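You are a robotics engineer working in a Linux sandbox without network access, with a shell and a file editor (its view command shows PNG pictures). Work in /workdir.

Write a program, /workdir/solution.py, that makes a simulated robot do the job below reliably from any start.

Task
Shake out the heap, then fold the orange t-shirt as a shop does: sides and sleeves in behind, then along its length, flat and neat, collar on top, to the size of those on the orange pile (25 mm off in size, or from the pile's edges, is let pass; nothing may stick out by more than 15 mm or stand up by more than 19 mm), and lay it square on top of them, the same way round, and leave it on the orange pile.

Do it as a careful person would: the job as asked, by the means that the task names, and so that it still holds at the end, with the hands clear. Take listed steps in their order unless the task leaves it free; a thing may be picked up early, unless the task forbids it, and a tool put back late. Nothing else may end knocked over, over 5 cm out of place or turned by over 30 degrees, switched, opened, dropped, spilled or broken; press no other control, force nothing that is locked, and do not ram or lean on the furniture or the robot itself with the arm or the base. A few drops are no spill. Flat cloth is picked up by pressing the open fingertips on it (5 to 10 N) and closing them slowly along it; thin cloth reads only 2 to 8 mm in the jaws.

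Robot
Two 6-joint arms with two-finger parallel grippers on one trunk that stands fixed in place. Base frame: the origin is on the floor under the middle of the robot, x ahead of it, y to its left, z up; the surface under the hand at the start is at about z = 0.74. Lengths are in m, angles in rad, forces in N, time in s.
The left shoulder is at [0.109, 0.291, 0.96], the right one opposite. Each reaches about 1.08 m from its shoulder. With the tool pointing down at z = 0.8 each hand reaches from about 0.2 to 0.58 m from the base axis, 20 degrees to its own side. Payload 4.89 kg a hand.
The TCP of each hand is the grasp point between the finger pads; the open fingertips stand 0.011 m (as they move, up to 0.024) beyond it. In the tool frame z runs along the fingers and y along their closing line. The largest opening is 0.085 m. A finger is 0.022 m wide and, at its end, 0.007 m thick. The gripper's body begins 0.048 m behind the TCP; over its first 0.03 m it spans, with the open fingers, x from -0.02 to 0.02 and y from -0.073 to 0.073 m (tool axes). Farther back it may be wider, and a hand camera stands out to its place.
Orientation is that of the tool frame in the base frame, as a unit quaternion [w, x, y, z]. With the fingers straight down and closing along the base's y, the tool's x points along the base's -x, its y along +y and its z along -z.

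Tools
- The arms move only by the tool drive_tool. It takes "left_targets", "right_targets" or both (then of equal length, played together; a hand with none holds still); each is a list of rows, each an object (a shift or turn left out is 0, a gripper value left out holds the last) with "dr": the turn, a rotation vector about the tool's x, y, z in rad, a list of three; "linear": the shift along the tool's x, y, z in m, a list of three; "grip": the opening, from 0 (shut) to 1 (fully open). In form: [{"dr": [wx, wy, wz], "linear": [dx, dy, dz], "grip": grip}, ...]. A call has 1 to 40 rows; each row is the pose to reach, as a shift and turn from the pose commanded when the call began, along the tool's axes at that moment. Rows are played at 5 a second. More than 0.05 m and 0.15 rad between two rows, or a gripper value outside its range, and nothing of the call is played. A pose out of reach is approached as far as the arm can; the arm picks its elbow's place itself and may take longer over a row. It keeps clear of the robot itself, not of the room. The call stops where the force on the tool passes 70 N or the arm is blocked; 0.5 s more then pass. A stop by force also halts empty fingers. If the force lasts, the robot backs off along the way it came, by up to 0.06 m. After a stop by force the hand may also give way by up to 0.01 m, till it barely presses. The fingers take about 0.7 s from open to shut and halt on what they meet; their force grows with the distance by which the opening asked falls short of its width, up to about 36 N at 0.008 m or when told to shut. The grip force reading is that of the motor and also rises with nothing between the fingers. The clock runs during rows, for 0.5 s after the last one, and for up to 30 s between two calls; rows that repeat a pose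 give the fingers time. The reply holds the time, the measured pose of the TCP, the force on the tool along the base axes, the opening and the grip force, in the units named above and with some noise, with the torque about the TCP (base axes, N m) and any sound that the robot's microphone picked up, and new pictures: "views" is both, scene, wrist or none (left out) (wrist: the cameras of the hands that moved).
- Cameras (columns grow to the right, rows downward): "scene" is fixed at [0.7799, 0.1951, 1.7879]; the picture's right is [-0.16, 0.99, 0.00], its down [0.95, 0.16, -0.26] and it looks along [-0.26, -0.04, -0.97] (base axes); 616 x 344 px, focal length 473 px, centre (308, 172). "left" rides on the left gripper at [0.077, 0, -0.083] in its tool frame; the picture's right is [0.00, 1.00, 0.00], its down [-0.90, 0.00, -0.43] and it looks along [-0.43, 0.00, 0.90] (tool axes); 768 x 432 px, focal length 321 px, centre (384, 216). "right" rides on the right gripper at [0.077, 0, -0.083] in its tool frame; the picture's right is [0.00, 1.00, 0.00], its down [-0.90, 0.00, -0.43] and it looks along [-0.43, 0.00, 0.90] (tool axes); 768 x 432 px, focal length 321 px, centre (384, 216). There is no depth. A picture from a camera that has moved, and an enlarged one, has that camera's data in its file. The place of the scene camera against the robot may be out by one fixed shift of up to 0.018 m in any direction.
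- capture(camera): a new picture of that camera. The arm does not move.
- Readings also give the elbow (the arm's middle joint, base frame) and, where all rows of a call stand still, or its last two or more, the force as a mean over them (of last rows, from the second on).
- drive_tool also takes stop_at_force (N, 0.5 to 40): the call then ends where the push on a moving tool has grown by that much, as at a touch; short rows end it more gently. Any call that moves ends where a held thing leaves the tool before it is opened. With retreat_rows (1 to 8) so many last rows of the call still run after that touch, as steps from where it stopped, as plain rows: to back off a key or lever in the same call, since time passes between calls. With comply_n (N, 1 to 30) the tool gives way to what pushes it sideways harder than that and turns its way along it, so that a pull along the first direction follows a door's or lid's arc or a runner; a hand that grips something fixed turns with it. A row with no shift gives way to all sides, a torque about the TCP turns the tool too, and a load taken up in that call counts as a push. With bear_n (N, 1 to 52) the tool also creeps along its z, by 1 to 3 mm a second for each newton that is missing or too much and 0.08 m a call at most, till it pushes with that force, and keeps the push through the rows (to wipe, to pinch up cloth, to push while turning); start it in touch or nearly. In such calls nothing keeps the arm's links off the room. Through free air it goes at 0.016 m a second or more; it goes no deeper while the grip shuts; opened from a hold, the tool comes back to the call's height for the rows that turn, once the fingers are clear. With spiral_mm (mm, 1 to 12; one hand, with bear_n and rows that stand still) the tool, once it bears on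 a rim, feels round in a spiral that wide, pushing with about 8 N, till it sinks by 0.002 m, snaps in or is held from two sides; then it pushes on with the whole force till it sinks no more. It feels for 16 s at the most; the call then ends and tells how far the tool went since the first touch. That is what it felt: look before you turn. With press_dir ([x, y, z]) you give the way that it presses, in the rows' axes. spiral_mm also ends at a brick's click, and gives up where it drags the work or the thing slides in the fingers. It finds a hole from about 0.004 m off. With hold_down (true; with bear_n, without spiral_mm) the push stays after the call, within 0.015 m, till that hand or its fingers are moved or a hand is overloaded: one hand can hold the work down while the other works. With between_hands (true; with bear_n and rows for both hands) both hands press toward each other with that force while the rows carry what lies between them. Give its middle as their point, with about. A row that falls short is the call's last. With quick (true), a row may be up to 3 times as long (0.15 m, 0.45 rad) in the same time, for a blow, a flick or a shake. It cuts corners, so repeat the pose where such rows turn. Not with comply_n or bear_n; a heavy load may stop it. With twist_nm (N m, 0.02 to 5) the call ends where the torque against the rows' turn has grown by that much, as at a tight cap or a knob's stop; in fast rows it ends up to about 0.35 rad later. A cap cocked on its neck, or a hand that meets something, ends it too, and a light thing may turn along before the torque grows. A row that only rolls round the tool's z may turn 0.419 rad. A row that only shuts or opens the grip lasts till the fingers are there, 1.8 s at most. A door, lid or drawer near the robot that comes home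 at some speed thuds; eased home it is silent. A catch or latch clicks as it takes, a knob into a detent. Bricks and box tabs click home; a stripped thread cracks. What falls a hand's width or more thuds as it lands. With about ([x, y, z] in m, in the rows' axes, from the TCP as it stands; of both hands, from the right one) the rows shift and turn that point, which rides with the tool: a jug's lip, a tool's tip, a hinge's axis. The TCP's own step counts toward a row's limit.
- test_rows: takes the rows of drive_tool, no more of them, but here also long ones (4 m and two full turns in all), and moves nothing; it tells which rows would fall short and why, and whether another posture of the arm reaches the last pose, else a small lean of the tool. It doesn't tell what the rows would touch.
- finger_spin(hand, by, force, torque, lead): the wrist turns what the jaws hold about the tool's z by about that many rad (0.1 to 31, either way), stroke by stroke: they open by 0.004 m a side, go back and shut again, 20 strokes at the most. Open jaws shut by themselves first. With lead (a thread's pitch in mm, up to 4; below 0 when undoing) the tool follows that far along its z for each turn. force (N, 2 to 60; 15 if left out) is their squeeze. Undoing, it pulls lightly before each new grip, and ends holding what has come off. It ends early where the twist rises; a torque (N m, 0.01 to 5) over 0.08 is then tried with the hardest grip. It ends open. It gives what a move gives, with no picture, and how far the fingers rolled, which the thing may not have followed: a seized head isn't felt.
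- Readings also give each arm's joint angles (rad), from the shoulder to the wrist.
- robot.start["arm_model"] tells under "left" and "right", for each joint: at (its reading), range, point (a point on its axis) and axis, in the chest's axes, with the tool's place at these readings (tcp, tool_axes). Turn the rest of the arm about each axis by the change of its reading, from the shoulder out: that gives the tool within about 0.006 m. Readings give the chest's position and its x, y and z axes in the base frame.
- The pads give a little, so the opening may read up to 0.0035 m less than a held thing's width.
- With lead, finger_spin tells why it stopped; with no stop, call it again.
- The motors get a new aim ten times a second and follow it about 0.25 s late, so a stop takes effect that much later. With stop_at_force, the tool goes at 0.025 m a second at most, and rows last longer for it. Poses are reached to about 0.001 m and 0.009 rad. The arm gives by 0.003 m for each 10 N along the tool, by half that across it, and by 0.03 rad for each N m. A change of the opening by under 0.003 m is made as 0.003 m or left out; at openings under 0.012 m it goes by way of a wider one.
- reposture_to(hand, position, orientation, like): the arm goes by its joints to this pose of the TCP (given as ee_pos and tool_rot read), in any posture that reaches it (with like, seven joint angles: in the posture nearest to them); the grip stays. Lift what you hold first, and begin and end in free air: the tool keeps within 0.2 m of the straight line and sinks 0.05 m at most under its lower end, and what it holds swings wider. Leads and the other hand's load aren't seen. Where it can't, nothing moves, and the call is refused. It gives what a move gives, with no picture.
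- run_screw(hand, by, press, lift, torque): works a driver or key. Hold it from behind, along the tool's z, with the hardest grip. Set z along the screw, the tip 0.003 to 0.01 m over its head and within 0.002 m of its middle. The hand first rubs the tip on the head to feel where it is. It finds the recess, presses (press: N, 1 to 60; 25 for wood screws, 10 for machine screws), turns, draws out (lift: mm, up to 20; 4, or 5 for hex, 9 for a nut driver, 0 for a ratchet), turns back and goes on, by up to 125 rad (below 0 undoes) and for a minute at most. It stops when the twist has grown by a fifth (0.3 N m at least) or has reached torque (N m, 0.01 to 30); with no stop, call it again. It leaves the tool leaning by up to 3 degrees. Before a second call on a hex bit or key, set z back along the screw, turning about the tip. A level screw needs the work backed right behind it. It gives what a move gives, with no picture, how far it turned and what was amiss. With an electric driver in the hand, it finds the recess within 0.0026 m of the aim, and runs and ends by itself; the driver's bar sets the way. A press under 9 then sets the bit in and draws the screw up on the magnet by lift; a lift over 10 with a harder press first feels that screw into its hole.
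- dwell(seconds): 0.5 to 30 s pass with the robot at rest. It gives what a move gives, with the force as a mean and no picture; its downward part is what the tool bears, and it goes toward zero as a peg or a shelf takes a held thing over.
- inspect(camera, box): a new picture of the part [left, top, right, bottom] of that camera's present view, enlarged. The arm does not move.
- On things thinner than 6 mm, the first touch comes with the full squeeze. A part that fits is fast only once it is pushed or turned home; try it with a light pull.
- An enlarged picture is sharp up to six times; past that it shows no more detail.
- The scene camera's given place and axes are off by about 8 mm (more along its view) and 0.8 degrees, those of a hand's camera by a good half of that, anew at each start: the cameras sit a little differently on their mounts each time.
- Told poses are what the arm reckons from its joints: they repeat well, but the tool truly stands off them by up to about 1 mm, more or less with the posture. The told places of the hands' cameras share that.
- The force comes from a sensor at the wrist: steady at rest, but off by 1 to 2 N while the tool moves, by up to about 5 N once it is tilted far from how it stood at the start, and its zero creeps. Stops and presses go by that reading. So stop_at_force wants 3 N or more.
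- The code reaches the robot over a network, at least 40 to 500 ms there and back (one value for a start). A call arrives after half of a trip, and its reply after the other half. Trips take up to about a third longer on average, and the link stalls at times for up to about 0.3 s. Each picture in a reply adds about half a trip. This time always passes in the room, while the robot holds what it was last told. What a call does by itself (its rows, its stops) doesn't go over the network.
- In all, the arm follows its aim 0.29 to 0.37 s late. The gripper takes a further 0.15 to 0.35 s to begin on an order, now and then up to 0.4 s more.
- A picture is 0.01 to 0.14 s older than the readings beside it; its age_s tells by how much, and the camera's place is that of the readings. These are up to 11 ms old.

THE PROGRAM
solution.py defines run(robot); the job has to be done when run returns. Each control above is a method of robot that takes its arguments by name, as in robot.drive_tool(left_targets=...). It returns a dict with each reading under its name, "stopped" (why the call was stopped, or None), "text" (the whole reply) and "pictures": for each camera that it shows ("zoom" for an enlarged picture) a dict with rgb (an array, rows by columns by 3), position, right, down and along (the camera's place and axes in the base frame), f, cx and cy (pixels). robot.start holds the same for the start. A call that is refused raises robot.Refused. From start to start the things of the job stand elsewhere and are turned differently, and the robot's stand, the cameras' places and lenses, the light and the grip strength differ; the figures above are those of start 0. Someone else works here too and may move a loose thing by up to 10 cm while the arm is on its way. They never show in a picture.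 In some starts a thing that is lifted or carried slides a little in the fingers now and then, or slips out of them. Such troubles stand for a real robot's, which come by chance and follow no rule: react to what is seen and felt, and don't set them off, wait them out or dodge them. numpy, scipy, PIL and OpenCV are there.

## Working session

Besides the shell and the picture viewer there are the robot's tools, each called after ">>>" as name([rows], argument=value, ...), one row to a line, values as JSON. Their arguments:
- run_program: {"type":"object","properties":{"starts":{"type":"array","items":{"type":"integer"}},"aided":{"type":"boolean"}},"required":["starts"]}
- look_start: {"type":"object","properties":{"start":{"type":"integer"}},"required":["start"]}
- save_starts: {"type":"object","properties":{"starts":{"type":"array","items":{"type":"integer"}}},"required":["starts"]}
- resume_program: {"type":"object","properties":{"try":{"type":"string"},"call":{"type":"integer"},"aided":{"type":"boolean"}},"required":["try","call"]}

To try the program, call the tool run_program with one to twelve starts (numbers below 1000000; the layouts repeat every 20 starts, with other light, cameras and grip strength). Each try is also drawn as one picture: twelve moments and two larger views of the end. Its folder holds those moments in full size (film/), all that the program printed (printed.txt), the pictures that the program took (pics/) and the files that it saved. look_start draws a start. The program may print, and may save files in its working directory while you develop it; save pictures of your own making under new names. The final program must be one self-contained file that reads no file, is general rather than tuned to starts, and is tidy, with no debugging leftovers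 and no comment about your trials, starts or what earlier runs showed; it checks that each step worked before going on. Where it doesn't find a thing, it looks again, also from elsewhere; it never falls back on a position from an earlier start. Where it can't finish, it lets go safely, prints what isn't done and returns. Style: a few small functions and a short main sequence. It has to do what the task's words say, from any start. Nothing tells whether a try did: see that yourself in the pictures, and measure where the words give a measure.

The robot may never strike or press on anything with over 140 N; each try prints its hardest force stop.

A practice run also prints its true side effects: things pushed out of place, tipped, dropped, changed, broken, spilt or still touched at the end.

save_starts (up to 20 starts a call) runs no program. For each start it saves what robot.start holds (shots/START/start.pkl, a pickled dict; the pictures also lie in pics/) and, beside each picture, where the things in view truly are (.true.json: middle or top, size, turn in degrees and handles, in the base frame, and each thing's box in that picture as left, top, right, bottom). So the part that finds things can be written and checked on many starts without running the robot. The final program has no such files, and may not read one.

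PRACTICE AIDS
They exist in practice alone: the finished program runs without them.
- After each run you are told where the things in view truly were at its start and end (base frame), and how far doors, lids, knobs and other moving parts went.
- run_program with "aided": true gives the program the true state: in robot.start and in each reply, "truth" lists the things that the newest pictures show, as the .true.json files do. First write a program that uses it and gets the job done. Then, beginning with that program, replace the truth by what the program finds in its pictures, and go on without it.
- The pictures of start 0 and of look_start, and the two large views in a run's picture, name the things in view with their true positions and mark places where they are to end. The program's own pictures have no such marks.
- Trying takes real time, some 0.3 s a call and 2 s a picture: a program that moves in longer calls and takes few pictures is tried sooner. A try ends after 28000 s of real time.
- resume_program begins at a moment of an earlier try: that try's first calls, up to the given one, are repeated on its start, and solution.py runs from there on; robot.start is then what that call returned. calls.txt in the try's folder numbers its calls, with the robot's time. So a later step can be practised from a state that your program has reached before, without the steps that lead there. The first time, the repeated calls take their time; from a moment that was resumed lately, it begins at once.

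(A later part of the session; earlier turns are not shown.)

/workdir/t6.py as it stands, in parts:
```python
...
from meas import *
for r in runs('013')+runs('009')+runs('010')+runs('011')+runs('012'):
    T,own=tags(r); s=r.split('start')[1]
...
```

```bash
cd /workdir && sed -i "s/+runs('010')+runs('011')+runs('012')//" t6.py && python t6.py | tail -12 && python fin.py 013 0,4,7,17 final && ls runs/013_start4 runs/013_start4/film | head -40
```

```text
013_start0 [(11, 1, -1), (26, 7, -7), (26, 3, -1), (26, 3, -2), (21, 1, -1), (21, 2, -2)]
013_start1 [(11, 0, -1), (26, 2, -4), (26, 1, -3), (26, 6, -4), (20, 2, -2), (21, 5, -4)]
013_start2 [(11, 0, -1), (25, 9, -12), (26, 5, -3), (26, 2, -2), (20, 2, -1), (20, 1, -1)]
013_start3 []
013_start4 [(11, 1, 0), (26, 3, -5), (26, 1, -2), (26, 4, -4), (20, 2, -1), (20, 4, -4)]
013_start5 []
013_start7 [(11, 1, -2), (26, 3, -4), (26, 3, -3), (26, 2, -3), (20, 2, -2), (20, 2, -2)]
013_start8 []
013_start12 [(7, 0, 0)]
013_start15 [(10, 1, -1), (25, 16, -12), (25, 8, -7), (24, 2, -2), (20, 4, -3), (21, 1, -2)]
013_start16 [(11, 0, 0), (26, 4, -6), (26, 1, -1), (26, 3, -3), (21, 1, -1), (21, 3, -2)]
013_start17 [(9, 0, -1), (23, 10, -9), (23, 4, -4), (25, 5, -4), (20, 4, -3), (22, 4, -4)]
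runs/013_start4:
calls.txt
chart01.png
chart02.png
chart03.png
chart04.png
chart05.png
chart06.png
chart07.png
chart08.png
chart09.png
chart10.png
chart11.png
film
film.png
log.txt
pics
printed.txt
solution.py

runs/013_start4/film:
00_0s.png
01_11s.png
02_44s.png
03_72s.png
04_94s.png
05_126s.png
06_154s.png
07_190s.png
08_232s.png
09_245s.png
10_270s.png
11_286s.png
```

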